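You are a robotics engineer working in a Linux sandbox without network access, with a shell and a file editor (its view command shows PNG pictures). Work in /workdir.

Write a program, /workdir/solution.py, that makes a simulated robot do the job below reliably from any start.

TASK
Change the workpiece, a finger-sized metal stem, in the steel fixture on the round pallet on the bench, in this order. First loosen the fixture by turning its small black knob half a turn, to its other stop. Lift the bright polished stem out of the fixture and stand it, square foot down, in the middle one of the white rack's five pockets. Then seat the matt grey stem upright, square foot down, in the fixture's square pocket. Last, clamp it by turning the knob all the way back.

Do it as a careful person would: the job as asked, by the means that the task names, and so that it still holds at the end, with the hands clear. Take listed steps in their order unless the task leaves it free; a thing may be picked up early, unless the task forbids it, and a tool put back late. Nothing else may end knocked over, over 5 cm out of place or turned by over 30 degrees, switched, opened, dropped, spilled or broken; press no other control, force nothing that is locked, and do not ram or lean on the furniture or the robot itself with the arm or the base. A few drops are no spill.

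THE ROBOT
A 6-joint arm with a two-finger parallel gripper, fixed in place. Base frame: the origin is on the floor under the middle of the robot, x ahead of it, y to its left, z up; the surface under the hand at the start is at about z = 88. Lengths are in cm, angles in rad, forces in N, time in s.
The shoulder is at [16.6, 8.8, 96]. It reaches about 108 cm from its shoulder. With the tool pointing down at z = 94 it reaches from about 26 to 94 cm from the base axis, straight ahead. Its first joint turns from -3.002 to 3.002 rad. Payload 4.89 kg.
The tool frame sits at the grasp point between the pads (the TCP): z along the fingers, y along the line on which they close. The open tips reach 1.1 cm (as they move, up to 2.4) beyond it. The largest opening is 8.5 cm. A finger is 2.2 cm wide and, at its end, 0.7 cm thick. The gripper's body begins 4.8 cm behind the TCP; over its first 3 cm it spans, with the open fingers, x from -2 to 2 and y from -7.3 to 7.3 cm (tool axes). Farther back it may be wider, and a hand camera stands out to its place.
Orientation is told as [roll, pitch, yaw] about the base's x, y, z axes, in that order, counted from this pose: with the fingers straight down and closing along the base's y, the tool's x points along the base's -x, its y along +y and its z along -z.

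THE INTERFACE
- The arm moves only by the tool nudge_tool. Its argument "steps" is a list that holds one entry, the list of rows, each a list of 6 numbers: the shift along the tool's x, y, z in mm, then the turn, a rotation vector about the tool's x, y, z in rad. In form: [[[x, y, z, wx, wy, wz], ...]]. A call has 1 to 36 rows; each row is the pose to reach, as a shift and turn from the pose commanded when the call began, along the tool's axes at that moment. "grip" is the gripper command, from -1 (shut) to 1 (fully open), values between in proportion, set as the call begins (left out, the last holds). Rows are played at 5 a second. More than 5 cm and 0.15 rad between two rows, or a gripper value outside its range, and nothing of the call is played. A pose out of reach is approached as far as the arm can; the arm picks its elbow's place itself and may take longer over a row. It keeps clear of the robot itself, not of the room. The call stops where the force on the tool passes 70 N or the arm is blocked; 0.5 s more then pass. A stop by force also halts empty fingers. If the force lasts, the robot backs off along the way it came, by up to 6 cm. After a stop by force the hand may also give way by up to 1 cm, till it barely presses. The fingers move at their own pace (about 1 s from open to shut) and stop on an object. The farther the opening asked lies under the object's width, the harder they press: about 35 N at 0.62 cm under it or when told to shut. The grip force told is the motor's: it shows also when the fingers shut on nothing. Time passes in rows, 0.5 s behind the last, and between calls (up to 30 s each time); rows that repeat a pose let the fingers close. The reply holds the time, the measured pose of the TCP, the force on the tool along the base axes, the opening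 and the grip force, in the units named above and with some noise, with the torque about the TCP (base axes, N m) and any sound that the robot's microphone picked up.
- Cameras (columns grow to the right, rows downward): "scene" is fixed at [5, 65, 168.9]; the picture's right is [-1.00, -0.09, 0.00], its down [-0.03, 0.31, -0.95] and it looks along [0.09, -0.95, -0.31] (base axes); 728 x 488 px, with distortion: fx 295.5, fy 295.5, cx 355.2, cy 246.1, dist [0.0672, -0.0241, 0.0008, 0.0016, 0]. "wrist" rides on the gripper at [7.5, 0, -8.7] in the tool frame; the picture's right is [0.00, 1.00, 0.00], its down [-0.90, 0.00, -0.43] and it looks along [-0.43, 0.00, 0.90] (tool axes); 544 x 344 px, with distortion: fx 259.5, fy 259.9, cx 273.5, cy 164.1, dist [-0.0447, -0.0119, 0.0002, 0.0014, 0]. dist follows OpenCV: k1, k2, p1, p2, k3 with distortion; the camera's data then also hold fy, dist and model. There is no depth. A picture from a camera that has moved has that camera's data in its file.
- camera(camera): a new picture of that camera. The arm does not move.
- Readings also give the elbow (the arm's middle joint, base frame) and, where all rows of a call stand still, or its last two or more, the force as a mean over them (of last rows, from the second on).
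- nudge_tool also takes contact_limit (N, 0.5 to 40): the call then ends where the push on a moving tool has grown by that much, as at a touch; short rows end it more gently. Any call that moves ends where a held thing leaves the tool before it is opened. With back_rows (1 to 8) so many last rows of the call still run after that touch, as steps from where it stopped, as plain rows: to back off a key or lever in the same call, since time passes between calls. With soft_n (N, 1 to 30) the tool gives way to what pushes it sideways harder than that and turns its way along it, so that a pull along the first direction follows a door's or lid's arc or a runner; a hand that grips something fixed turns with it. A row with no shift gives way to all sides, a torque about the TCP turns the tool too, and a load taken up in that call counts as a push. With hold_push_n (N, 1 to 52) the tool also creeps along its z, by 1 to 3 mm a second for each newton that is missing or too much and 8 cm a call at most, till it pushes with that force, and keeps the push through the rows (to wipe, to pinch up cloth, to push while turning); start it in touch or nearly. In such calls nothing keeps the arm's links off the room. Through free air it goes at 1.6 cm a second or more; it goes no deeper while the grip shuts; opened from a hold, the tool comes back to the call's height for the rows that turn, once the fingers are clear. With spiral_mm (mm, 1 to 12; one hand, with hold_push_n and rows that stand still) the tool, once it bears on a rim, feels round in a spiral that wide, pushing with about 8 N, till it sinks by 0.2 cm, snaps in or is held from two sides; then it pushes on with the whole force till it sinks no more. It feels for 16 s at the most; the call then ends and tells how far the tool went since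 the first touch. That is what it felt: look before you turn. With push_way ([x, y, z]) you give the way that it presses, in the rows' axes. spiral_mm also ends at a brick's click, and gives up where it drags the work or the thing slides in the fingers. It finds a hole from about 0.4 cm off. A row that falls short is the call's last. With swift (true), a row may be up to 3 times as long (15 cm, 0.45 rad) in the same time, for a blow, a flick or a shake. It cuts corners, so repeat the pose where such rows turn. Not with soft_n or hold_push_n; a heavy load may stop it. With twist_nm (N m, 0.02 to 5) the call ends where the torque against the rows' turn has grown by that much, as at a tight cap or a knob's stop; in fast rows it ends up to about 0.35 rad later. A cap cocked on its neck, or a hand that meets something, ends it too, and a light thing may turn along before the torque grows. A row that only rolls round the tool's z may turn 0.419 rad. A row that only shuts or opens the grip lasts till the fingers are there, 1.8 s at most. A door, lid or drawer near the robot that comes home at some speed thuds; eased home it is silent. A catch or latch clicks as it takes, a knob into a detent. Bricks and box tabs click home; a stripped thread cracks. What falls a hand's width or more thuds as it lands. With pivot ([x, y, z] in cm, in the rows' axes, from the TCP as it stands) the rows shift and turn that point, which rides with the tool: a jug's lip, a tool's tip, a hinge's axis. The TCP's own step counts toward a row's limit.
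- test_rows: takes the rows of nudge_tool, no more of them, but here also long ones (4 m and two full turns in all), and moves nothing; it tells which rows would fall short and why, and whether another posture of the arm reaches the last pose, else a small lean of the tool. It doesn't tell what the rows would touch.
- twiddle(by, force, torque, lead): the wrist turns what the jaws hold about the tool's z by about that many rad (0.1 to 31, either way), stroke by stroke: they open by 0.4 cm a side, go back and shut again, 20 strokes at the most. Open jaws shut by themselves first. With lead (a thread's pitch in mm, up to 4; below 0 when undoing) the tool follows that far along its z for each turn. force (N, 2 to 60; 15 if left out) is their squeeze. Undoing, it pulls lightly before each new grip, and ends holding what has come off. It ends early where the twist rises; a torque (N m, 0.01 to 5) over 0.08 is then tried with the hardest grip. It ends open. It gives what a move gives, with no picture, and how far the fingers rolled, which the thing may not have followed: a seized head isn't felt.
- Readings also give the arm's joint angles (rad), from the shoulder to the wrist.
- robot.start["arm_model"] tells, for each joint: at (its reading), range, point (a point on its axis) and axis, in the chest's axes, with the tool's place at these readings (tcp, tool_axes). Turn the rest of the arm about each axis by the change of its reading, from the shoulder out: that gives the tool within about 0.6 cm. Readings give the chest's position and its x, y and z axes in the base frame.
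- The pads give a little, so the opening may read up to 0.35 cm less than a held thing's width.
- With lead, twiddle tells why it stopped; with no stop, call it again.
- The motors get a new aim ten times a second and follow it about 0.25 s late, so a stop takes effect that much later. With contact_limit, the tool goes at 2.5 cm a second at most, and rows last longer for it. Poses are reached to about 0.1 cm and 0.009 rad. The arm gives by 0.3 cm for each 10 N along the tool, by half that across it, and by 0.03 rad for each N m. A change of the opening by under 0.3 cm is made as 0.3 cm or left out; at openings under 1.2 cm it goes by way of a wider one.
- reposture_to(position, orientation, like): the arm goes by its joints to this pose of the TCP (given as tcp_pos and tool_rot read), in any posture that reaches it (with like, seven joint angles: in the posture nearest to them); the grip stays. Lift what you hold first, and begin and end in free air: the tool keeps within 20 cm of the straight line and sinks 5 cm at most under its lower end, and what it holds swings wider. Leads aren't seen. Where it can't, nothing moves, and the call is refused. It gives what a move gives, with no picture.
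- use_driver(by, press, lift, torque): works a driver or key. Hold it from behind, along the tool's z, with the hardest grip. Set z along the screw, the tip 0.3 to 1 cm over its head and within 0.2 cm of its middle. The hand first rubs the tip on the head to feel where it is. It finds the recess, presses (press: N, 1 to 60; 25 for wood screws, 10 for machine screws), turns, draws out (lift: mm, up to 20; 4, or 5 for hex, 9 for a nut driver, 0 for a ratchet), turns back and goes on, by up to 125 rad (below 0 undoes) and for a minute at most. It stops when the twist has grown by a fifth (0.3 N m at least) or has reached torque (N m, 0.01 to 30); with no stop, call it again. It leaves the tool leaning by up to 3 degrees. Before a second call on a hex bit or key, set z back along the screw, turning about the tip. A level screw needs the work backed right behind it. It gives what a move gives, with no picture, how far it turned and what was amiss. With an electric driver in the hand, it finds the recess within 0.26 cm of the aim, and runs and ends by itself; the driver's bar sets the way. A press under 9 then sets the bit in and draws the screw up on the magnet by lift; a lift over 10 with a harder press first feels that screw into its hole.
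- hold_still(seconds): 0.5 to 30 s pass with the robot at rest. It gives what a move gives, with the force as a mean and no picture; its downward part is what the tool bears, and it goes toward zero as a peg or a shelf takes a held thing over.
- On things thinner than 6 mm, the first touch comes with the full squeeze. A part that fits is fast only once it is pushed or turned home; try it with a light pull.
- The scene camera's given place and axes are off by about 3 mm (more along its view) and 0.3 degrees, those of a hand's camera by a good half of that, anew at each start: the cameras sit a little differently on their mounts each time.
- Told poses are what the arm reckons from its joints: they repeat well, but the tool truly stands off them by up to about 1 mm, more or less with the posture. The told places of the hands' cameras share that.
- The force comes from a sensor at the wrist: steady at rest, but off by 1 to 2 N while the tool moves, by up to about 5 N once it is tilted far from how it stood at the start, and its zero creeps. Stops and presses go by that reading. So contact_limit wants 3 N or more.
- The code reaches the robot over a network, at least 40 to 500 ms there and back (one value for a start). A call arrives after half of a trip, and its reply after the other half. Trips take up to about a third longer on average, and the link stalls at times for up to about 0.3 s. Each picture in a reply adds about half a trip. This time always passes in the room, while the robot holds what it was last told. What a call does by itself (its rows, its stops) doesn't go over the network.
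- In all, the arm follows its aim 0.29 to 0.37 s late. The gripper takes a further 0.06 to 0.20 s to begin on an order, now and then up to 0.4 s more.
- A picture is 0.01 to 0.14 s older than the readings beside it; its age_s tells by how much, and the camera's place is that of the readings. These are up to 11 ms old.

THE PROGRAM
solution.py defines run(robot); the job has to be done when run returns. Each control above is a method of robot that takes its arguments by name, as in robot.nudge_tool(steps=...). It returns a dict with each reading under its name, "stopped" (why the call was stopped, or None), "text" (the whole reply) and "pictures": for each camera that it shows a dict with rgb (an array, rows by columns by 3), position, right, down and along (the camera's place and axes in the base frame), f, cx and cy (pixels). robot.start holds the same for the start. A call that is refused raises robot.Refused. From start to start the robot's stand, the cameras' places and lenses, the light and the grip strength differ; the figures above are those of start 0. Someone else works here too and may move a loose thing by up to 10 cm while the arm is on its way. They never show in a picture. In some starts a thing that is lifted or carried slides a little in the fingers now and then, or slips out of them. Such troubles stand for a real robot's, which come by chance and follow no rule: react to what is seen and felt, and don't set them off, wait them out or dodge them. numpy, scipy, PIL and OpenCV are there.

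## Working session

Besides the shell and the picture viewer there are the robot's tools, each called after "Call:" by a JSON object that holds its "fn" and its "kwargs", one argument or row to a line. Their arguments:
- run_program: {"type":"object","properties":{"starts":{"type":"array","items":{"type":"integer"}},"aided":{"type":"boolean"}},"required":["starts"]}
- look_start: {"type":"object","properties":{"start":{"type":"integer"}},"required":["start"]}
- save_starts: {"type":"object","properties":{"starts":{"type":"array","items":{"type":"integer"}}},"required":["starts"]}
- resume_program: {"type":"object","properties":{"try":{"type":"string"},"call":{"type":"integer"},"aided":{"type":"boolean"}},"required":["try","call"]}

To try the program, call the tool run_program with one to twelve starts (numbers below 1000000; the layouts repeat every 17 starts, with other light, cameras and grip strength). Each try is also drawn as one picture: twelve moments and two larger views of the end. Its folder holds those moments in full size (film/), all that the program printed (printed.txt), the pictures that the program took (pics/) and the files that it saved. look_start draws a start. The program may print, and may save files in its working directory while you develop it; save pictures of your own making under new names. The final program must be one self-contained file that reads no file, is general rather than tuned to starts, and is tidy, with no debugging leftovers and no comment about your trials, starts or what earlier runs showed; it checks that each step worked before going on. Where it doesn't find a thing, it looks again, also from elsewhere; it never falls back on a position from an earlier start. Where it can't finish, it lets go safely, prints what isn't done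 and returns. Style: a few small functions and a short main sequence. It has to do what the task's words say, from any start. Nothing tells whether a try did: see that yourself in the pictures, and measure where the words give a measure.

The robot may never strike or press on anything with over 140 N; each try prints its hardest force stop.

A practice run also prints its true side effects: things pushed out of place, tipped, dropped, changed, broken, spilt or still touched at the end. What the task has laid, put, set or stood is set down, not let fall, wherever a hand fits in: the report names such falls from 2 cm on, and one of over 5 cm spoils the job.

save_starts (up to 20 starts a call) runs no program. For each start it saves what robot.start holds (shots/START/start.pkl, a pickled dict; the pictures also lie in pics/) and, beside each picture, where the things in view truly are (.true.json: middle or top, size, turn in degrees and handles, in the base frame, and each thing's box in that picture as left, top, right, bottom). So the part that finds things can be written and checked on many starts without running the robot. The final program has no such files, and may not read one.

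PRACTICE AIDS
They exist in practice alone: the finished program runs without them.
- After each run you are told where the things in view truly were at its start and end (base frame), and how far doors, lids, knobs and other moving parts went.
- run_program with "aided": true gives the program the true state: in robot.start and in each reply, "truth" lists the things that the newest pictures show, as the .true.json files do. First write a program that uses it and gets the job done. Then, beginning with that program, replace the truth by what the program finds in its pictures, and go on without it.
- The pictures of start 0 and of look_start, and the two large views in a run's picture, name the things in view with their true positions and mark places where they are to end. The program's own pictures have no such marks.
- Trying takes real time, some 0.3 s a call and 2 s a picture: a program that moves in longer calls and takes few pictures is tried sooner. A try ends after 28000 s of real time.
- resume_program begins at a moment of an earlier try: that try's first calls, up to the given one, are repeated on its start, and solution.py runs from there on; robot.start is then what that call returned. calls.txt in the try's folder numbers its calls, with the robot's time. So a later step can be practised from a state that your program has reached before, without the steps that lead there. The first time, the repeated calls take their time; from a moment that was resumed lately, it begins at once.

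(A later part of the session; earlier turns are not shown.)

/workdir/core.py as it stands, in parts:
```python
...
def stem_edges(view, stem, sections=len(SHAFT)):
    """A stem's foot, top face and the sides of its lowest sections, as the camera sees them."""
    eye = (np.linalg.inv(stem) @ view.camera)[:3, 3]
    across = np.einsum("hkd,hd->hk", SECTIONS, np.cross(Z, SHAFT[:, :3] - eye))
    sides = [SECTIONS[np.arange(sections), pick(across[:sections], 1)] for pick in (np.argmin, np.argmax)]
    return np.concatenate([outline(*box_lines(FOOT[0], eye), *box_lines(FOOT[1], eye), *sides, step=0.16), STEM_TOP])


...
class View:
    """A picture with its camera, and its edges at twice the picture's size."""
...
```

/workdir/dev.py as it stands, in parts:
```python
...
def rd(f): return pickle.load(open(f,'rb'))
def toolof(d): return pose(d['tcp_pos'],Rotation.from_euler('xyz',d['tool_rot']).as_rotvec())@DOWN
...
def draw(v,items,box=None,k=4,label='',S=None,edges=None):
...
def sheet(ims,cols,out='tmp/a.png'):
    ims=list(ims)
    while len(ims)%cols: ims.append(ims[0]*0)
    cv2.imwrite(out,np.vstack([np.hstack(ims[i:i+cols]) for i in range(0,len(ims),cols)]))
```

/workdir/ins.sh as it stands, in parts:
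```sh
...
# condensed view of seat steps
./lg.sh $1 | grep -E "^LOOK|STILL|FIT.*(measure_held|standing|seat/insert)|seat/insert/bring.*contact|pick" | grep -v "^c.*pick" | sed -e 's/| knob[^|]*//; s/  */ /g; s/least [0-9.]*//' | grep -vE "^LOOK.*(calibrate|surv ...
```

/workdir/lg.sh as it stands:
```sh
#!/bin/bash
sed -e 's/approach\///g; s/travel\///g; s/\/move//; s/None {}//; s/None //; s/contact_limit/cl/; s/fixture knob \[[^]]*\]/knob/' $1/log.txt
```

Call:
{"fn": "run_program", "kwargs": {
  "starts": [101,102,103,104,105,106,107,108,109,110,111,112]
}}

```text
start 101: the program ran to its end; ended at 332 s after 141 calls; force stops 0; side effects: none; picture: runs/016_start101/film.png
truly, at the start (base frame, cm): fixture knob middle [80.7, 6.6, 102.6], turned to -0.0 degrees (shut 0.0, open 180.0); bright stem middle [89.2, 6.7, 104.9], turned 90.0 degrees; finished rack third pocket top [58.5, 5.0, 88.8], turned -90.0 degrees; matt stem middle [68.4, 4.9, 92.6], turned -90.0 degrees; fixture pocket top [89.0, 6.6, 101.0], turned 90.0 degrees
truly, at the end (base frame, cm): fixture knob middle [80.7, 6.6, 102.6], turned to 0.0 degrees (shut 0.0, open 180.0); bright stem middle [58.5, 5.1, 92.6], turned 91.0 degrees; finished rack third pocket top [58.5, 5.0, 88.8], turned -90.0 degrees; matt stem middle [89.0, 6.5, 104.9], turned -90.0 degrees; fixture pocket top [89.0, 6.6, 101.0], turned 90.0 degrees; fixture jaw middle [87.2, 6.6, 101.7], slid to 0.01 (shut 0.0, open 0.5); fixture pallet middle [85.0, 7.0, 96.6], turned 90.0 degrees; steel parts dish middle [93.0, -12.5, 90.1], turned -90.0 degrees; raw rack middle [68.5, 5.0, 89.2], turned -90.0 degrees; oil pad tin middle [83.0, -21.5, 89.1], turned -90.0 degrees; gauge pin middle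 [62.0, 23.0, 91.8], turned -90.0 degrees; oil dauber middle [95.0, -24.2, 91.4], turned -90.0 degrees; finished rack middle [58.5, 5.0, 89.2], turned -90.0 degrees; gauge pin middle [62.0, 27.0, 91.8], turned -90.0 degrees; digital scale middle [65.3, -18.0, 88.9], turned -90.0 degrees; gauge pin middle [62.0, 31.0, 91.8], turned -90.0 degrees
truly, parts that move: fixture knob turns from 0 (shut) to 180 (open) degrees: -0 at the start, -0 to 180 on the way, 0 at the end; digital scale tare button slides from 0 (shut) to 2 (open) mm: -0 at the start, -0 to -0 on the way, -0 at the end; fixture jaw slides from 0 (shut) to 5 (open) mm: 0.1 at the start, 0.1 to 5.2 on the way, 0.1 at the end; start button slides from 0 (shut) to 4 (open) mm: -0 at the start, -0 to -0 on the way, -0 at the end; right bench drawer slides from 0 (shut) to 360 (open) mm: 0 at the start, 0 to 0 on the way, 0 at the end; chuck switch turns from 0 (shut) to 90 (open) degrees: 0 at the start, 0 to 0 on the way, 0 at the end
Done: the workpiece is changed.

start 102: the program ran to its end; ended at 338 s after 153 calls; force stops 0; side effects: none; picture: runs/016_start102/film.png
truly, at the start (base frame, cm): fixture knob middle [80.7, 11.6, 102.6], turned to -0.0 degrees (shut 0.0, open 180.0); bright stem middle [89.2, 11.7, 104.9], turned 90.0 degrees; finished rack third pocket top [58.5, 10.0, 88.8], turned -90.0 degrees; matt stem middle [68.4, 9.9, 92.6], turned -90.0 degrees; fixture pocket top [89.0, 11.6, 101.0], turned 90.0 degrees
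truly, at the end (base frame, cm): fixture knob middle [80.7, 11.6, 102.6], turned to -0.0 degrees (shut 0.0, open 180.0); bright stem middle [58.5, 10.1, 92.6], turned 89.0 degrees; finished rack third pocket top [58.5, 10.0, 88.8], turned -90.0 degrees; matt stem middle [89.0, 11.5, 104.9], turned -90.0 degrees; fixture pocket top [89.0, 11.6, 101.0], turned 90.0 degrees; fixture jaw middle [87.2, 11.6, 101.7], slid to 0.01 (shut 0.0, open 0.5); fixture pallet middle [85.0, 12.0, 96.6], turned 90.0 degrees; steel parts dish middle [93.0, -7.5, 90.1], turned -90.0 degrees; raw rack middle [68.5, 10.0, 89.2], turned -90.0 degrees; oil pad tin middle [83.0, -16.5, 89.1], turned -90.0 degrees; gauge pin middle [62.0, 28.0, 91.8], turned -90.0 degrees; oil dauber middle [95.0, -19.2, 91.4], turned -90.0 degrees; finished rack middle [58.5, 10.0, 89.2], turned -90.0 degrees; gauge pin middle [62.0, 32.0, 91.8], turned -90.0 degrees; digital scale middle [65.3, -13.0, 88.9], turned -90.0 degrees; gauge pin middle [62.0, 36.0, 91.8], turned -90.0 degrees
truly, parts that move: fixture knob turns from 0 (shut) to 180 (open) degrees: -0 at the start, -0 to 180 on the way, -0 at the end; digital scale tare button slides from 0 (shut) to 2 (open) mm: -0 at the start, -0 to -0 on the way, -0 at the end; start button slides from 0 (shut) to 4 (open) mm: -0 at the start, -0 to -0 on the way, -0 at the end; fixture jaw slides from 0 (shut) to 5 (open) mm: 0.1 at the start, 0.1 to 5.2 on the way, 0.1 at the end; chuck switch turns from 0 (shut) to 90 (open) degrees: 0 at the start, 0 to 0 on the way, 0 at the end; right bench drawer slides from 0 (shut) to 360 (open) mm: 0 at the start, 0 to 0 on the way, 0 at the end
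Done: the workpiece is changed.

start 103: the program ran to its end; ended at 298 s after 137 calls; force stops 0; side effects: none; picture: runs/016_start103/film.png
truly, at the start (base frame, cm): fixture knob middle [80.7, 1.6, 102.6], turned to -0.0 degrees (shut 0.0, open 180.0); bright stem middle [89.2, 1.7, 104.9], turned 90.0 degrees; finished rack third pocket top [58.5, 0.0, 88.8], turned -90.0 degrees; matt stem middle [68.4, -0.1, 92.6], turned -90.0 degrees; fixture pocket top [89.0, 1.6, 101.0], turned 90.0 degrees
truly, at the end (base frame, cm): fixture knob middle [80.7, 1.6, 102.6], turned to 0.0 degrees (shut 0.0, open 180.0); bright stem middle [58.6, 0.1, 92.6], turned 91.0 degrees; finished rack third pocket top [58.5, 0.0, 88.8], turned -90.0 degrees; matt stem middle [89.0, 1.5, 104.9], turned -90.0 degrees; fixture pocket top [89.0, 1.6, 101.0], turned 90.0 degrees; fixture jaw middle [87.2, 1.6, 101.7], slid to 0.01 (shut 0.0, open 0.5); fixture pallet middle [85.0, 2.0, 96.6], turned 90.0 degrees; steel parts dish middle [93.0, -17.5, 90.1], turned -90.0 degrees; raw rack middle [68.5, 0.0, 89.2], turned -90.0 degrees; oil pad tin middle [83.0, -26.5, 89.1], turned -90.0 degrees; gauge pin middle [62.0, 18.0, 91.8], turned -90.0 degrees; oil dauber middle [95.0, -29.2, 91.4], turned -90.0 degrees; finished rack middle [58.5, 0.0, 89.2], turned -90.0 degrees; gauge pin middle [62.0, 22.0, 91.8], turned -90.0 degrees; digital scale middle [65.3, -23.0, 88.9], turned -90.0 degrees; gauge pin middle [62.0, 26.0, 91.8], turned -90.0 degrees
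truly, parts that move: fixture knob turns from 0 (shut) to 180 (open) degrees: -0 at the start, -0 to 180 on the way, 0 at the end; digital scale tare button slides from 0 (shut) to 2 (open) mm: -0 at the start, -0 to -0 on the way, -0 at the end; fixture jaw slides from 0 (shut) to 5 (open) mm: 0.1 at the start, 0.1 to 5.2 on the way, 0.1 at the end; start button slides from 0 (shut) to 4 (open) mm: -0 at the start, -0 to -0 on the way, -0 at the end; chuck switch turns from 0 (shut) to 90 (open) degrees: 0 at the start, 0 to 0 on the way, 0 at the end
Done: the workpiece is changed.

start 104: the program ran to its end; ended at 324 s after 141 calls; force stops 0; side effects: none; picture: runs/016_start104/film.png
truly, at the start (base frame, cm): fixture knob middle [80.7, 6.6, 102.6], turned to -0.0 degrees (shut 0.0, open 180.0); bright stem middle [89.2, 6.7, 104.9], turned 90.0 degrees; finished rack third pocket top [58.5, 5.0, 88.8], turned -90.0 degrees; matt stem middle [68.4, 4.9, 92.6], turned -90.0 degrees; fixture pocket top [89.0, 6.6, 101.0], turned 90.0 degrees; gauge pin middle [62.0, 23.0, 91.8], turned -90.0 degrees; gauge pin middle [62.0, 27.0, 91.8], turned -90.0 degrees; finished rack middle [58.5, 5.0, 89.2], turned -90.0 degrees; gauge pin middle [62.0, 31.0, 91.8], turned -90.0 degrees; pin holder middle [62.0, 29.0, 89.4], turned -90.0 degrees; gauge pin middle [62.0, 35.0, 91.8], turned -90.0 degrees; raw rack middle [68.5, 5.0, 89.2], turned -90.0 degrees
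truly, at the end (base frame, cm): fixture knob middle [80.7, 6.6, 102.6], turned to -0.0 degrees (shut 0.0, open 180.0); bright stem middle [58.6, 5.0, 92.6], turned 91.0 degrees; finished rack third pocket top [58.5, 5.0, 88.8], turned -90.0 degrees; matt stem middle [89.0, 6.5, 104.9], turned -90.0 degrees; fixture pocket top [89.0, 6.6, 101.0], turned 90.0 degrees; fixture jaw middle [87.2, 6.6, 101.7], slid to 0.01 (shut 0.0, open 0.5); fixture pallet middle [85.0, 7.0, 96.6], turned 90.0 degrees; steel parts dish middle [93.0, -12.5, 90.1], turned -90.0 degrees; raw rack middle [68.5, 5.0, 89.2], turned -90.0 degrees; oil pad tin middle [83.0, -21.5, 89.1], turned -90.0 degrees; gauge pin middle [62.0, 23.0, 91.8], turned -90.0 degrees; oil dauber middle [95.0, -24.2, 91.4], turned -90.0 degrees; finished rack middle [58.5, 5.0, 89.2], turned -90.0 degrees; gauge pin middle [62.0, 27.0, 91.8], turned -90.0 degrees; digital scale middle [65.3, -18.0, 88.9], turned -90.0 degrees; pin holder middle [62.0, 29.0, 89.4], turned -90.0 degrees
truly, parts that move: fixture knob turns from 0 (shut) to 180 (open) degrees: -0 at the start, -0 to 180 on the way, -0 at the end; digital scale tare button slides from 0 (shut) to 2 (open) mm: -0 at the start, -0 to -0 on the way, -0 at the end; start button slides from 0 (shut) to 4 (open) mm: -0 at the start, -0 to -0 on the way, -0 at the end; fixture jaw slides from 0 (shut) to 5 (open) mm: 0.1 at the start, 0.1 to 5.2 on the way, 0.1 at the end; chuck switch turns from 0 (shut) to 90 (open) degrees: 0 at the start, 0 to 0 on the way, 0 at the end; right bench drawer slides from 0 (shut) to 360 (open) mm: 0 at the start, 0 to 0 on the way, 0 at the end
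Done: the workpiece is changed.

start 105: the program ran to its end; ended at 351 s after 141 calls; force stops 0; side effects: none; picture: runs/016_start105/film.png
truly, at the start (base frame, cm): fixture knob middle [80.7, 11.6, 102.6], turned to -0.0 degrees (shut 0.0, open 180.0); bright stem middle [89.2, 11.7, 104.9], turned 90.0 degrees; finished rack third pocket top [58.5, 10.0, 88.8], turned -90.0 degrees; matt stem middle [68.4, 9.9, 92.6], turned -90.0 degrees; fixture pocket top [89.0, 11.6, 101.0], turned 90.0 degrees
truly, at the end (base frame, cm): fixture knob middle [80.7, 11.6, 102.6], turned to -0.0 degrees (shut 0.0, open 180.0); bright stem middle [58.5, 10.1, 92.6], turned 92.0 degrees; finished rack third pocket top [58.5, 10.0, 88.8], turned -90.0 degrees; matt stem middle [89.0, 11.5, 104.9], turned -90.0 degrees; fixture pocket top [89.0, 11.6, 101.0], turned 90.0 degrees; fixture jaw middle [87.2, 11.6, 101.7], slid to 0.01 (shut 0.0, open 0.5); fixture pallet middle [85.0, 12.0, 96.6], turned 90.0 degrees; steel parts dish middle [93.0, -7.5, 90.1], turned -90.0 degrees; raw rack middle [68.5, 10.0, 89.2], turned -90.0 degrees; oil pad tin middle [83.0, -16.5, 89.1], turned -90.0 degrees; gauge pin middle [62.0, 28.0, 91.8], turned -90.0 degrees; oil dauber middle [95.0, -19.2, 91.4], turned -90.0 degrees; finished rack middle [58.5, 10.0, 89.2], turned -90.0 degrees; gauge pin middle [62.0, 32.0, 91.8], turned -90.0 degrees; digital scale middle [65.3, -13.0, 88.9], turned -90.0 degrees; pin holder middle [62.0, 34.0, 89.4], turned -90.0 degrees
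truly, parts that move: fixture knob turns from 0 (shut) to 180 (open) degrees: -0 at the start, -0 to 180 on the way, -0 at the end; fixture jaw slides from 0 (shut) to 5 (open) mm: 0.1 at the start, 0.1 to 5.2 on the way, 0.1 at the end; digital scale tare button slides from 0 (shut) to 2 (open) mm: -0 at the start, -0 to -0 on the way, -0 at the end; start button slides from 0 (shut) to 4 (open) mm: -0 at the start, -0 to -0 on the way, -0 at the end; chuck switch turns from 0 (shut) to 90 (open) degrees: 0 at the start, 0 to 0 on the way, 0 at the end; right bench drawer slides from 0 (shut) to 360 (open) mm: 0 at the start, 0 to 0 on the way, 0 at the end
Done: the workpiece is changed.

start 106: the program ran to its end; ended at 319 s after 157 calls; force stops 0; side effects: none; picture: runs/016_start106/film.png
truly, at the start (base frame, cm): fixture knob middle [80.7, 1.6, 102.6], turned to -0.0 degrees (shut 0.0, open 180.0); bright stem middle [89.2, 1.7, 104.9], turned 90.0 degrees; finished rack third pocket top [58.5, 0.0, 88.8], turned -90.0 degrees; matt stem middle [68.4, -0.1, 92.6], turned -90.0 degrees; fixture pocket top [89.0, 1.6, 101.0], turned 90.0 degrees; gauge pin middle [62.0, 18.0, 91.8], turned -90.0 degrees; finished rack middle [58.5, 0.0, 89.2], turned -90.0 degrees; gauge pin middle [62.0, 22.0, 91.8], turned -90.0 degrees; gauge pin middle [62.0, 26.0, 91.8], turned -90.0 degrees; pin holder middle [62.0, 24.0, 89.4], turned -90.0 degrees; raw rack middle [68.5, 0.0, 89.2], turned -90.0 degrees; gauge pin middle [62.0, 30.0, 91.8], turned -90.0 degrees
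truly, at the end (base frame, cm): fixture knob middle [80.7, 1.6, 102.6], turned to -0.0 degrees (shut 0.0, open 180.0); bright stem middle [58.6, 0.1, 92.6], turned 91.0 degrees; finished rack third pocket top [58.5, 0.0, 88.8], turned -90.0 degrees; matt stem middle [89.0, 1.5, 104.9], turned -90.0 degrees; fixture pocket top [89.0, 1.6, 101.0], turned 90.0 degrees; fixture jaw middle [87.2, 1.6, 101.7], slid to 0.01 (shut 0.0, open 0.5); fixture pallet middle [85.0, 2.0, 96.6], turned 90.0 degrees; steel parts dish middle [93.0, -17.5, 90.1], turned -90.0 degrees; raw rack middle [68.5, 0.0, 89.2], turned -90.0 degrees; oil pad tin middle [83.0, -26.5, 89.1], turned -90.0 degrees; gauge pin middle [62.0, 18.0, 91.8], turned -90.0 degrees; oil dauber middle [95.0, -29.2, 91.4], turned -90.0 degrees; finished rack middle [58.5, 0.0, 89.2], turned -90.0 degrees; gauge pin middle [62.0, 22.0, 91.8], turned -90.0 degrees; digital scale middle [65.3, -23.0, 88.9], turned -90.0 degrees; gauge pin middle [62.0, 26.0, 91.8], turned -90.0 degrees
truly, parts that move: fixture knob turns from 0 (shut) to 180 (open) degrees: -0 at the start, -0 to 180 on the way, -0 at the end; digital scale tare button slides from 0 (shut) to 2 (open) mm: -0 at the start, -0 to -0 on the way, -0 at the end; fixture jaw slides from 0 (shut) to 5 (open) mm: 0.1 at the start, 0.1 to 5.2 on the way, 0.1 at the end; right bench drawer slides from 0 (shut) to 360 (open) mm: 0 at the start, 0 to 0 on the way, 0 at the end; chuck switch turns from 0 (shut) to 90 (open) degrees: 0 at the start, 0 to 0 on the way, 0 at the end
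Done: the workpiece is changed.

start 107: the program ran to its end; ended at 365 s after 173 calls; force stops 0; side effects: none; picture: runs/016_start107/film.png
truly, at the start (base frame, cm): fixture knob middle [80.7, 6.6, 102.6], turned to -0.0 degrees (shut 0.0, open 180.0); bright stem middle [89.2, 6.7, 104.9], turned 90.0 degrees; finished rack third pocket top [58.5, 5.0, 88.8], turned -90.0 degrees; matt stem middle [68.4, 4.9, 92.6], turned -90.0 degrees; fixture pocket top [89.0, 6.6, 101.0], turned 90.0 degrees
truly, at the end (base frame, cm): fixture knob middle [80.7, 6.6, 102.6], turned to 180.0 degrees (shut 0.0, open 180.0); bright stem middle [50.7, 13.0, 88.8], turned 88.0 degrees; finished rack third pocket top [58.5, 5.0, 88.8], turned -90.0 degrees; matt stem middle [68.4, 4.9, 92.6], turned -90.0 degrees; fixture pocket top [89.0, 6.6, 101.0], turned 90.0 degrees; finished rack middle [58.5, 5.0, 89.2], turned -90.0 degrees; gauge pin middle [62.0, 23.0, 91.8], turned -90.0 degrees; gauge pin middle [62.0, 27.0, 91.8], turned -90.0 degrees; gauge pin middle [62.0, 31.0, 91.8], turned -90.0 degrees; raw rack middle [68.5, 5.0, 89.2], turned -90.0 degrees; pin holder middle [62.0, 29.0, 89.4], turned -90.0 degrees; gauge pin middle [62.0, 35.0, 91.8], turned -90.0 degrees; fixture pallet middle [85.0, 7.0, 96.6], turned 90.0 degrees; digital scale middle [65.3, -18.0, 88.9], turned -90.0 degrees; chip brush middle [65.4, 43.3, 88.8], turned 0.0 degrees
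truly, parts that move: fixture knob turns from 0 (shut) to 180 (open) degrees: -0 at the start, -0 to 180 on the way, 180 at the end; fixture jaw slides from 0 (shut) to 5 (open) mm: 0.1 at the start, 0.1 to 5.2 on the way, 5.2 at the end; digital scale tare button slides from 0 (shut) to 2 (open) mm: -0 at the start, -0 to -0 on the way, -0 at the end; start button slides from 0 (shut) to 4 (open) mm: -0 at the start, -0 to -0 on the way, -0 at the end
Stopped, since the stem does not go into the white rack. Not done: stand the bright stem in the white rack; seat the matt stem; clamp the fixture.

start 108: the program ran to its end; ended at 312 s after 141 calls; force stops 0; side effects: none; picture: runs/016_start108/film.png
truly, at the start (base frame, cm): fixture knob middle [80.7, 11.6, 102.6], turned to -0.0 degrees (shut 0.0, open 180.0); bright stem middle [89.2, 11.7, 104.9], turned 90.0 degrees; finished rack third pocket top [58.5, 10.0, 88.8], turned -90.0 degrees; matt stem middle [68.4, 9.9, 92.6], turned -90.0 degrees; fixture pocket top [89.0, 11.6, 101.0], turned 90.0 degrees
truly, at the end (base frame, cm): fixture knob middle [80.7, 11.6, 102.6], turned to 0.0 degrees (shut 0.0, open 180.0); bright stem middle [58.6, 10.0, 92.6], turned 90.0 degrees; finished rack third pocket top [58.5, 10.0, 88.8], turned -90.0 degrees; matt stem middle [89.0, 11.5, 104.9], turned -90.0 degrees; fixture pocket top [89.0, 11.6, 101.0], turned 90.0 degrees; fixture jaw middle [87.2, 11.6, 101.7], slid to 0.01 (shut 0.0, open 0.5); fixture pallet middle [85.0, 12.0, 96.6], turned 90.0 degrees; steel parts dish middle [93.0, -7.5, 90.1], turned -90.0 degrees; raw rack middle [68.5, 10.0, 89.2], turned -90.0 degrees; oil pad tin middle [83.0, -16.5, 89.1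], turned -90.0 degrees; gauge pin middle [62.0, 28.0, 91.8], turned -90.0 degrees; oil dauber middle [95.0, -19.2, 91.4], turned -90.0 degrees; finished rack middle [58.5, 10.0, 89.2], turned -90.0 degrees; gauge pin middle [62.0, 32.0, 91.8], turned -90.0 degrees; digital scale middle [65.3, -13.0, 88.9], turned -90.0 degrees; gauge pin middle [62.0, 36.0, 91.8], turned -90.0 degrees
truly, parts that move: fixture knob turns from 0 (shut) to 180 (open) degrees: -0 at the start, -0 to 180 on the way, 0 at the end; digital scale tare button slides from 0 (shut) to 2 (open) mm: -0 at the start, -0 to -0 on the way, -0 at the end; start button slides from 0 (shut) to 4 (open) mm: -0 at the start, -0 to -0 on the way, -0 at the end; chuck switch turns from 0 (shut) to 90 (open) degrees: 0 at the start, 0 to 0 on the way, 0 at the end; fixture jaw slides from 0 (shut) to 5 (open) mm: 0.1 at the start, 0.1 to 5.2 on the way, 0.1 at the end; right bench drawer slides from 0 (shut) to 360 (open) mm: 0 at the start, 0 to 0 on the way, 0 at the end
Done: the workpiece is changed.

start 109: the program ran to its end; ended at 326 s after 145 calls; force stops 0; side effects: none; picture: runs/016_start109/film.png
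truly, at the start (base frame, cm): fixture knob middle [80.7, 1.6, 102.6], turned to -0.0 degrees (shut 0.0, open 180.0); bright stem middle [89.2, 1.7, 104.9], turned 90.0 degrees; finished rack third pocket top [58.5, 0.0, 88.8], turned -90.0 degrees; matt stem middle [68.4, -0.1, 92.6], turned -90.0 degrees; fixture pocket top [89.0, 1.6, 101.0], turned 90.0 degrees
truly, at the end (base frame, cm): fixture knob middle [80.7, 1.6, 102.6], turned to -0.0 degrees (shut 0.0, open 180.0); bright stem middle [58.6, 0.1, 92.6], turned 91.0 degrees; finished rack third pocket top [58.5, 0.0, 88.8], turned -90.0 degrees; matt stem middle [89.0, 1.5, 104.9], turned -90.0 degrees; fixture pocket top [89.0, 1.6, 101.0], turned 90.0 degrees; fixture jaw middle [87.2, 1.6, 101.7], slid to 0.01 (shut 0.0, open 0.5); fixture pallet middle [85.0, 2.0, 96.6], turned 90.0 degrees; steel parts dish middle [93.0, -17.5, 90.1], turned -90.0 degrees; raw rack middle [68.5, 0.0, 89.2], turned -90.0 degrees; oil pad tin middle [83.0, -26.5, 89.1], turned -90.0 degrees; gauge pin middle [62.0, 18.0, 91.8], turned -90.0 degrees; oil dauber middle [95.0, -29.2, 91.4], turned -90.0 degrees; finished rack middle [58.5, 0.0, 89.2], turned -90.0 degrees; gauge pin middle [62.0, 22.0, 91.8], turned -90.0 degrees; digital scale middle [65.3, -23.0, 88.9], turned -90.0 degrees; gauge pin middle [62.0, 26.0, 91.8], turned -90.0 degrees
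truly, parts that move: fixture knob turns from 0 (shut) to 180 (open) degrees: -0 at the start, -0 to 180 on the way, -0 at the end; digital scale tare button slides from 0 (shut) to 2 (open) mm: -0 at the start, -0 to -0 on the way, -0 at the end; fixture jaw slides from 0 (shut) to 5 (open) mm: 0.1 at the start, 0.1 to 5.2 on the way, 0.1 at the end; chuck switch turns from 0 (shut) to 90 (open) degrees: 0 at the start, 0 to 0 on the way, 0 at the end; start button slides from 0 (shut) to 4 (open) mm: -0 at the start, -0 to -0 on the way, -0 at the end; stop button slides from 0 (shut) to 4 (open) mm: -0 at the start, -0 to -0 on the way, -0 at the end; spray bottle trigger turns from 0 (shut) to 20 (open) degrees: -0 at the start, -0 to -0 on the way, -0 at the end
Done: the workpiece is changed.

start 110: the program ran to its end; ended at 331 s after 141 calls; force stops 0; side effects: none; picture: runs/016_start110/film.png
truly, at the start (base frame, cm): fixture knob middle [80.7, 6.6, 102.6], turned to -0.0 degrees (shut 0.0, open 180.0); bright stem middle [89.2, 6.7, 104.9], turned 90.0 degrees; finished rack third pocket top [58.5, 5.0, 88.8], turned -90.0 degrees; matt stem middle [68.4, 4.9, 92.6], turned -90.0 degrees; fixture pocket top [89.0, 6.6, 101.0], turned 90.0 degrees
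truly, at the end (base frame, cm): fixture knob middle [80.7, 6.6, 102.6], turned to 0.0 degrees (shut 0.0, open 180.0); bright stem middle [58.5, 5.2, 92.6], turned 90.0 degrees; finished rack third pocket top [58.5, 5.0, 88.8], turned -90.0 degrees; matt stem middle [89.0, 6.5, 104.9], turned -90.0 degrees; fixture pocket top [89.0, 6.6, 101.0], turned 90.0 degrees; fixture jaw middle [87.2, 6.6, 101.7], slid to 0.01 (shut 0.0, open 0.5); fixture pallet middle [85.0, 7.0, 96.6], turned 90.0 degrees; steel parts dish middle [93.0, -12.5, 90.1], turned -90.0 degrees; raw rack middle [68.5, 5.0, 89.2], turned -90.0 degrees; oil pad tin middle [83.0, -21.5, 89.1], turned -90.0 degrees; gauge pin middle [62.0, 23.0, 91.8], turned -90.0 degrees; oil dauber middle [95.0, -24.2, 91.4], turned -90.0 degrees; finished rack middle [58.5, 5.0, 89.2], turned -90.0 degrees; gauge pin middle [62.0, 27.0, 91.8], turned -90.0 degrees; digital scale middle [65.3, -18.0, 88.9], turned -90.0 degrees; pin holder middle [62.0, 29.0, 89.4], turned -90.0 degrees
truly, parts that move: fixture knob turns from 0 (shut) to 180 (open) degrees: -0 at the start, -0 to 180 on the way, 0 at the end; digital scale tare button slides from 0 (shut) to 2 (open) mm: -0 at the start, -0 to -0 on the way, -0 at the end; fixture jaw slides from 0 (shut) to 5 (open) mm: 0.1 at the start, 0.1 to 5.2 on the way, 0.1 at the end; start button slides from 0 (shut) to 4 (open) mm: -0 at the start, -0 to -0 on the way, -0 at the end; right bench drawer slides from 0 (shut) to 360 (open) mm: 0 at the start, 0 to 0 on the way, 0 at the end; chuck switch turns from 0 (shut) to 90 (open) degrees: 0 at the start, 0 to 0 on the way, 0 at the end
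Done: the workpiece is changed.

start 111: the program ran to its end; ended at 344 s after 141 calls; force stops 0; side effects: none; picture: runs/016_start111/film.png
truly, at the start (base frame, cm): fixture knob middle [80.7, 11.6, 102.6], turned to -0.0 degrees (shut 0.0, open 180.0); bright stem middle [89.2, 11.7, 104.9], turned 90.0 degrees; finished rack third pocket top [58.5, 10.0, 88.8], turned -90.0 degrees; matt stem middle [68.4, 9.9, 92.6], turned -90.0 degrees; fixture pocket top [89.0, 11.6, 101.0], turned 90.0 degrees
truly, at the end (base frame, cm): fixture knob middle [80.7, 11.6, 102.6], turned to 0.0 degrees (shut 0.0, open 180.0); bright stem middle [58.6, 10.2, 92.6], turned 92.0 degrees; finished rack third pocket top [58.5, 10.0, 88.8], turned -90.0 degrees; matt stem middle [89.0, 11.5, 104.9], turned -90.0 degrees; fixture pocket top [89.0, 11.6, 101.0], turned 90.0 degrees; fixture jaw middle [87.2, 11.6, 101.7], slid to 0.01 (shut 0.0, open 0.5); fixture pallet middle [85.0, 12.0, 96.6], turned 90.0 degrees; steel parts dish middle [93.0, -7.5, 90.1], turned -90.0 degrees; raw rack middle [68.5, 10.0, 89.2], turned -90.0 degrees; oil pad tin middle [83.0, -16.5, 89.1], turned -90.0 degrees; gauge pin middle [62.0, 28.0, 91.8], turned -90.0 degrees; oil dauber middle [95.0, -19.2, 91.4], turned -90.0 degrees; finished rack middle [58.5, 10.0, 89.2], turned -90.0 degrees; gauge pin middle [62.0, 32.0, 91.8], turned -90.0 degrees; digital scale middle [65.3, -13.0, 88.9], turned -90.0 degrees; gauge pin middle [62.0, 36.0, 91.8], turned -90.0 degrees
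truly, parts that move: fixture knob turns from 0 (shut) to 180 (open) degrees: -0 at the start, -0 to 180 on the way, 0 at the end; digital scale tare button slides from 0 (shut) to 2 (open) mm: -0 at the start, -0 to -0 on the way, -0 at the end; start button slides from 0 (shut) to 4 (open) mm: -0 at the start, -0 to -0 on the way, -0 at the end; fixture jaw slides from 0 (shut) to 5 (open) mm: 0.1 at the start, 0.1 to 5.2 on the way, 0.1 at the end; chuck switch turns from 0 (shut) to 90 (open) degrees: 0 at the start, 0 to 0 on the way, 0 at the end; right bench drawer slides from 0 (shut) to 360 (open) mm: 0 at the start, 0 to 0 on the way, 0 at the end
Done: the workpiece is changed.

start 112: the program ran to its end; ended at 356 s after 145 calls; force stops 0; side effects: none; picture: runs/016_start112/film.png
truly, at the start (base frame, cm): fixture knob middle [80.7, 1.6, 102.6], turned to -0.0 degrees (shut 0.0, open 180.0); bright stem middle [89.2, 1.7, 104.9], turned 90.0 degrees; finished rack third pocket top [58.5, 0.0, 88.8], turned -90.0 degrees; matt stem middle [68.4, -0.1, 92.6], turned -90.0 degrees; fixture pocket top [89.0, 1.6, 101.0], turned 90.0 degrees; gauge pin middle [62.0, 18.0, 91.8], turned -90.0 degrees; gauge pin middle [62.0, 22.0, 91.8], turned -90.0 degrees; gauge pin middle [62.0, 26.0, 91.8], turned -90.0 degrees; gauge pin middle [62.0, 30.0, 91.8], turned -90.0 degrees; pin holder middle [62.0, 24.0, 89.4], turned -90.0 degrees; finished rack middle [58.5, 0.0, 89.2], turned -90.0 degrees
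truly, at the end (base frame, cm): fixture knob middle [80.7, 1.6, 102.6], turned to -0.0 degrees (shut 0.0, open 180.0); bright stem middle [58.6, 0.0, 92.6], turned 90.0 degrees; finished rack third pocket top [58.5, 0.0, 88.8], turned -90.0 degrees; matt stem middle [89.0, 1.5, 104.9], turned -90.0 degrees; fixture pocket top [89.0, 1.6, 101.0], turned 90.0 degrees; fixture jaw middle [87.2, 1.6, 101.7], slid to 0.01 (shut 0.0, open 0.5); fixture pallet middle [85.0, 2.0, 96.6], turned 90.0 degrees; steel parts dish middle [93.0, -17.5, 90.1], turned -90.0 degrees; raw rack middle [68.5, 0.0, 89.2], turned -90.0 degrees; oil pad tin middle [83.0, -26.5, 89.1], turned -90.0 degrees; gauge pin middle [62.0, 18.0, 91.8], turned -90.0 degrees; oil dauber middle [95.0, -29.2, 91.4], turned -90.0 degrees; finished rack middle [58.5, 0.0, 89.2], turned -90.0 degrees; gauge pin middle [62.0, 22.0, 91.8], turned -90.0 degrees; digital scale middle [65.3, -23.0, 88.9], turned -90.0 degrees; gauge pin middle [62.0, 26.0, 91.8], turned -90.0 degrees
truly, parts that move: fixture knob turns from 0 (shut) to 180 (open) degrees: -0 at the start, -0 to 180 on the way, -0 at the end; digital scale tare button slides from 0 (shut) to 2 (open) mm: -0 at the start, -0 to -0 on the way, -0 at the end; fixture jaw slides from 0 (shut) to 5 (open) mm: 0.1 at the start, 0.1 to 5.2 on the way, 0.1 at the end; chuck switch turns from 0 (shut) to 90 (open) degrees: 0 at the start, 0 to 0 on the way, 0 at the end; right bench drawer slides from 0 (shut) to 360 (open) mm: 0 at the start, 0 to 0 on the way, 0 at the end
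Done: the workpiece is changed.
```

```bash
cd /workdir; ./lg.sh runs/016_start107 | grep -E "pick|seat|set_aside|STILL" | grep -v "^LOOK" | sed -e 's/transfer\///; s/ t [0-9.]* / /; s/err \[[^]]*\]//; s/M \[[^]]*\]//; s/  */ /g' | cut -c1-175 | (head -42; echo ...; tail -12); grep "FIT.*measure_held" runs/016_start107/log.txt
```

```text
c 49 pick/find_stem 12 3.5 {} -> [89.03, 6.71, 113.02] [0.0, -0.26, -0.004] F [-0.5, 0.1, 0.9] w 3.52 0.0 
c 50 pick/find_stem 2 {'cl': 6} -> [89.07, 6.72, 112.94] [0.0, -0.26, -0.004] F [0.2, 0.7, 1.3] w 3.52 0.1 
 FIT pick/find_stem/search [0.41 0.41 0.26] least 0.25 [ 89.02 6.71 102.33 0. 0. -0.01] flip0
 FIT pick/find_stem/standing_stem [0.37 0.17] least 0.23 [ 89.11 6.7 101.12 0. 0. -2.93] flip1
c 52 pick 5 {'cl': 4} -> [89.19, 6.82, 109.97] [0.07, -0.258, -0.061] F [0.4, -0.5, 0.9] w 3.52 0.0 
c 53 pick 8 {'cl': 4} -> [89.19, 6.82, 106.9] [0.07, -0.257, -0.07] F [0.5, 1.0, 1.5] w 3.52 0.1 
c 54 pick/grip 3 0 {} -> [89.19, 6.82, 106.91] [0.07, -0.257, -0.07] F [0.0, 0.5, 1.3] w 1.23 34.5 
c 55 pick 9 {'cl': 10} -> [89.22, 6.82, 109.89] [0.07, -0.257, -0.07] F [0.8, 0.3, -0.2] w 1.23 35.4 
c 56 seat/rise 3 -> [89.17, 6.8, 113.01] [0.07, -0.257, -0.07] F [0.2, 0.2, -0.5] w 1.23 34.7 
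c 57 seat 12 -> [58.51, 5.22, 112.81] [0.068, -0.26, -0.025] F [0.6, -0.4, 0.7] w 1.23 34.8 
c 58 seat 12 {'cl': 6} -> [58.54, 5.08, 102.27] [0.07, -0.26, -0.016] F [0.2, -0.5, 0.5] w 1.23 34.8 
 FIT seat/search [0.87 0.87 0.53] least 0.45 [58.5 5.03 90.46 0. 0. 0.05] flip0
c 60 seat/measure_held/bring 5 {'cl': 3.5} -> [57.49, 7.59, 100.79] [0.07, -0.26, -0.016] F [0.1, -1.3, 0.9] w 1.23 34.9 
c 62 seat/measure_held/bring 6 {'cl': 3.5} -> [57.61, 2.68, 100.71] [0.072, -0.251, -0.016] F [-0.5, 0.4, 1.1] w 1.23 35.0 
c 64 seat/measure_held/bring 4 {'cl': 3.5} -> [57.59, 5.15, 100.76] [0.068, -0.26, -0.016] F [-0.4, -0.7, 0.4] w 1.23 34.7 
 FIT seat/measure_held [0.35] least 0.25 [57.79 5.02 94.07 -0.16 11.86 4.09] flip1
c 66 seat/insert/bring 7 {'cl': 3.5} -> [56.94, 5.21, 98.04] [0.084, -0.464, -0.098] F [0.1, -0.4, 1.3] w 1.23 34.6 
 FIT seat/insert [0.77] least 0.45 [58.52 5.07 90.47 0. 0. 0.06] flip0
 STILL False 0.37 foot [58.48 5.04 91.53 0.07 0.14 -0.26]
c 68 seat/rise 9 -> [56.94, 5.22, 112.94] [0.084, -0.464, -0.098] F [0.0, -0.2, 0.0] w 1.23 34.5 
c 69 seat 2 -> [56.93, 5.21, 113.02] [0.084, -0.465, -0.087] F [1.3, -0.4, 0.0] w 1.23 34.4 
c 70 seat 12 {'cl': 6} -> [57.02, 5.2, 102.98] [0.077, -0.47, -0.092] F [-0.2, 0.0, 1.5] w 1.23 34.4 
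 FIT seat/search [0.83 0.24 0.24] least 0.45 [58.49 5.01 90.45 0. 0. 0.09] flip0
c 72 seat/measure_held/bring 5 {'cl': 3.5} -> [55.96, 7.65, 101.44] [0.086, -0.47, -0.098] F [0.4, -1.2, 0.5] w 1.23 34.3 
c 74 seat/measure_held/bring 6 {'cl': 3.5} -> [55.93, 2.67, 101.46] [0.078, -0.459, -0.084] F [1.4, 1.1, 0.9] w 1.23 35.1 
c 76 seat/measure_held/bring 4 {'cl': 3.5} -> [55.93, 5.14, 101.51] [0.087, -0.468, -0.089] F [0.8, -0.6, 0.5] w 1.23 35.1 
 FIT seat/measure_held [0.34] least 0.25 [57.43 4.97 95.19 0.18 12.68 1.38] flip1
c 78 seat/insert/bring 10 {'cl': 3.5} -> [55.67, 5.3, 97.24] [0.117, -0.69, -0.136] F [0.0, -0.4, 1.3] w 1.23 34.9 
 FIT seat/insert [0.8] least 0.45 [58.51 5.06 90.46 0. 0. 0.02] flip0
 STILL False 0.28 foot [58.52 5.06 91.41 0.22 -0.12 -0.34]
c 80 seat/rise 9 -> [55.67, 5.35, 113.01] [0.117, -0.69, -0.136] F [0.9, -0.1, 0.9] w 1.23 34.8 
c 81 seat 2 -> [55.67, 5.24, 112.99] [0.105, -0.689, -0.12] F [0.3, 0.2, 0.5] w 1.23 34.9 
c 82 seat 12 {'cl': 6} -> [55.62, 5.25, 102.31] [0.115, -0.689, -0.127] F [-0.1, 0.2, 1.4] w 1.23 35.0 
 FIT seat/search [0.84 0.84 0.62] least 0.45 [58.48 5.06 90.47 0. 0. 0.06] flip0
c 84 seat/measure_held/bring 5 {'cl': 3.5} -> [54.6, 7.8, 100.74] [0.117, -0.69, -0.127] F [0.6, 0.3, 1.1] w 1.23 34.6 
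c 86 seat/measure_held/bring 6 {'cl': 3.5} -> [54.63, 2.81, 100.85] [0.103, -0.69, -0.119] F [0.7, 0.9, 1.8] w 1.23 35.3 
c 88 seat/measure_held/bring 4 {'cl': 3.5} -> [54.66, 5.33, 100.85] [0.112, -0.682, -0.126] F [0.1, -0.9, 1.6] w 1.23 35.3 
 FIT seat/measure_held [0.28] least 0.25 [57.74 5.11 95.62 -0.8 -1.95 0.68] flip1
c 90 seat/insert/bring 10 {'cl': 3.5} -> [55.6, 5.2, 96.8] [0.122, -0.646, -0.148] F [-0.1, 0.4, 1.3] w 1.23 34.8 
 FIT seat/insert [0.78] least 0.45 [58.5 5.06 90.46 0. 0. 0.04] flip0
 STILL False 0.21 foot [58.49 5. 91.46 -0.08 0.04 -0.23]
c 92 seat/rise 10 -> [55.54, 5.23, 113.0] [0.122, -0.646, -0.148] F [0.4, -0.3, 0.6] w 1.23 34.5 
...
  FIT transfer/seat/measure_held [0.35] least 0.25 [57.79  5.02 94.07 -0.16 11.86  4.09] flip1
  FIT transfer/seat/measure_held [0.34] least 0.25 [57.43  4.97 95.19  0.18 12.68  1.38] flip1
  FIT transfer/seat/measure_held [0.28] least 0.25 [57.74  5.11 95.62 -0.8  -1.95  0.68] flip1
  FIT transfer/seat/measure_held [0.31] least 0.25 [58.43  5.01 94.28 -0.3   2.21  0.65] flip1
  FIT transfer/seat/measure_held [0.29] least 0.25 [58.35  4.97 93.87 -0.73  3.69 -0.82] flip1
  FIT transfer/seat/measure_held [0.33] least 0.25 [57.83  5.27 93.36  3.84  5.32 -1.97] flip1
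  FIT transfer/seat/measure_held [0.36] least 0.25 [58.38  5.07 94.86  0.98  0.59  2.54] flip1
  FIT transfer/seat/measure_held [0.38] least 0.25 [58.51  5.07 94.98  0.66 -0.73 -2.78] flip1
```

View /workdir/runs/016_start107/film.png

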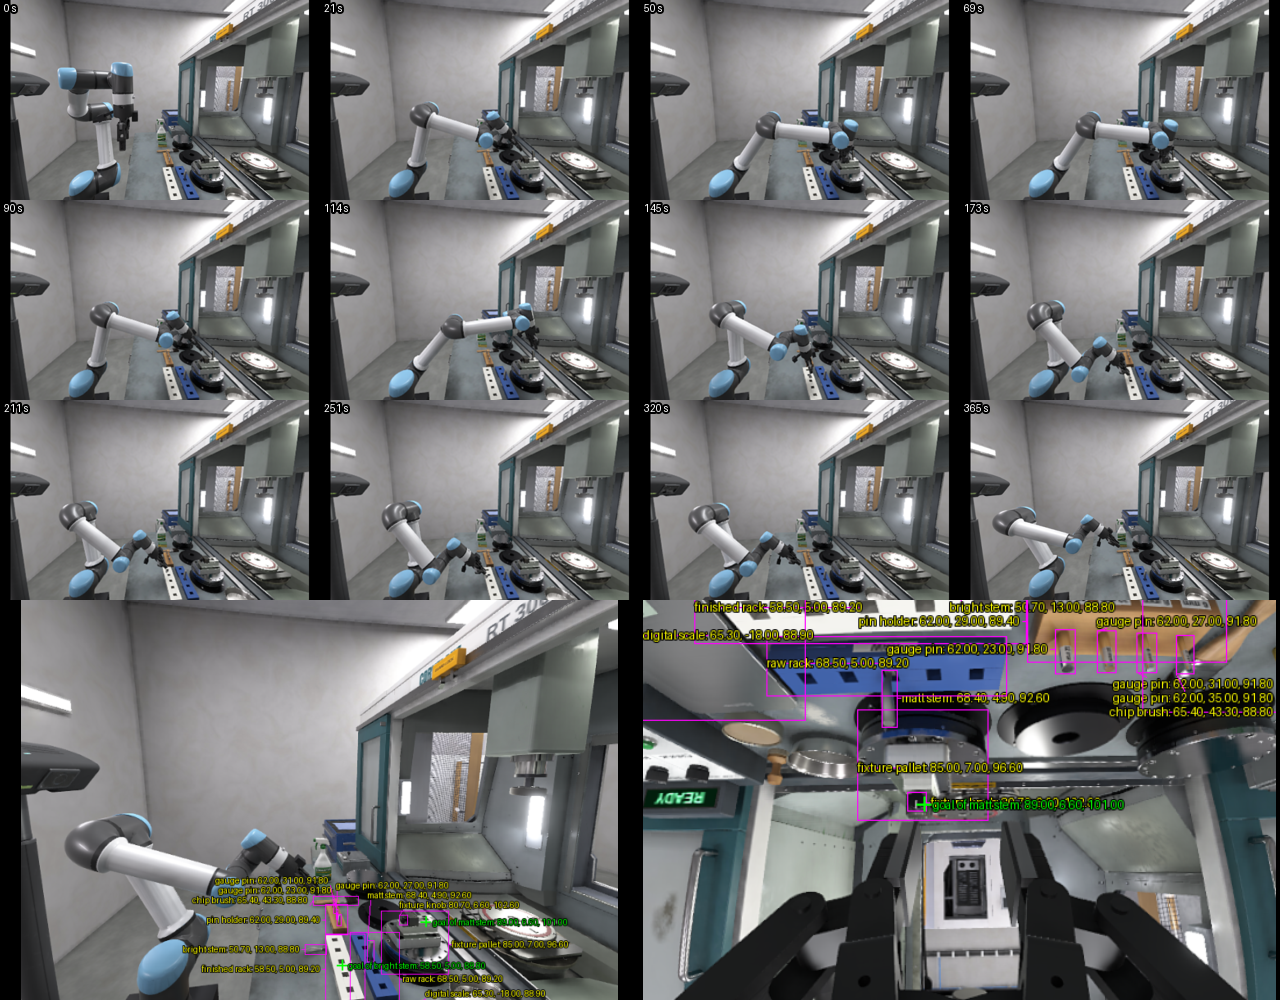

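```bash
cd /workdir; cat > ov.py <<'E'
from dev import *
import sys
d=sys.argv[1]; fs=sorted(glob.glob(d+'/v*.pkl')); D=[rd(f) for f in fs]; ims=[]
for i in range(2,len(D)-1):
    if all('measure_held' in D[j]['who'] for j in (i-2,i-1,i)) and 'measure_held' not in D[i+1]['who']:
        vs=[View(D[j]['pictures']['wrist'],D[j]['mount']) for j in (i-2,i-1,i)]; v=vs[-1]; e=np.mean([x.edges for x in vs],0)
        T=toolof(D[i])@D[i+1]['held']; box=(215,100,335,330)
        ims.append(draw(v,[(T,stem_edges(v,T,3))],box=box,S=(360,690),label=str(i+1),edges=e)); ims.append(draw(v,[],box=box,S=(360,690)))
sheet(ims[:int(sys.argv[2])],4)
E
python ov.py runs/016_start107 4
```

```text
(no output)
```

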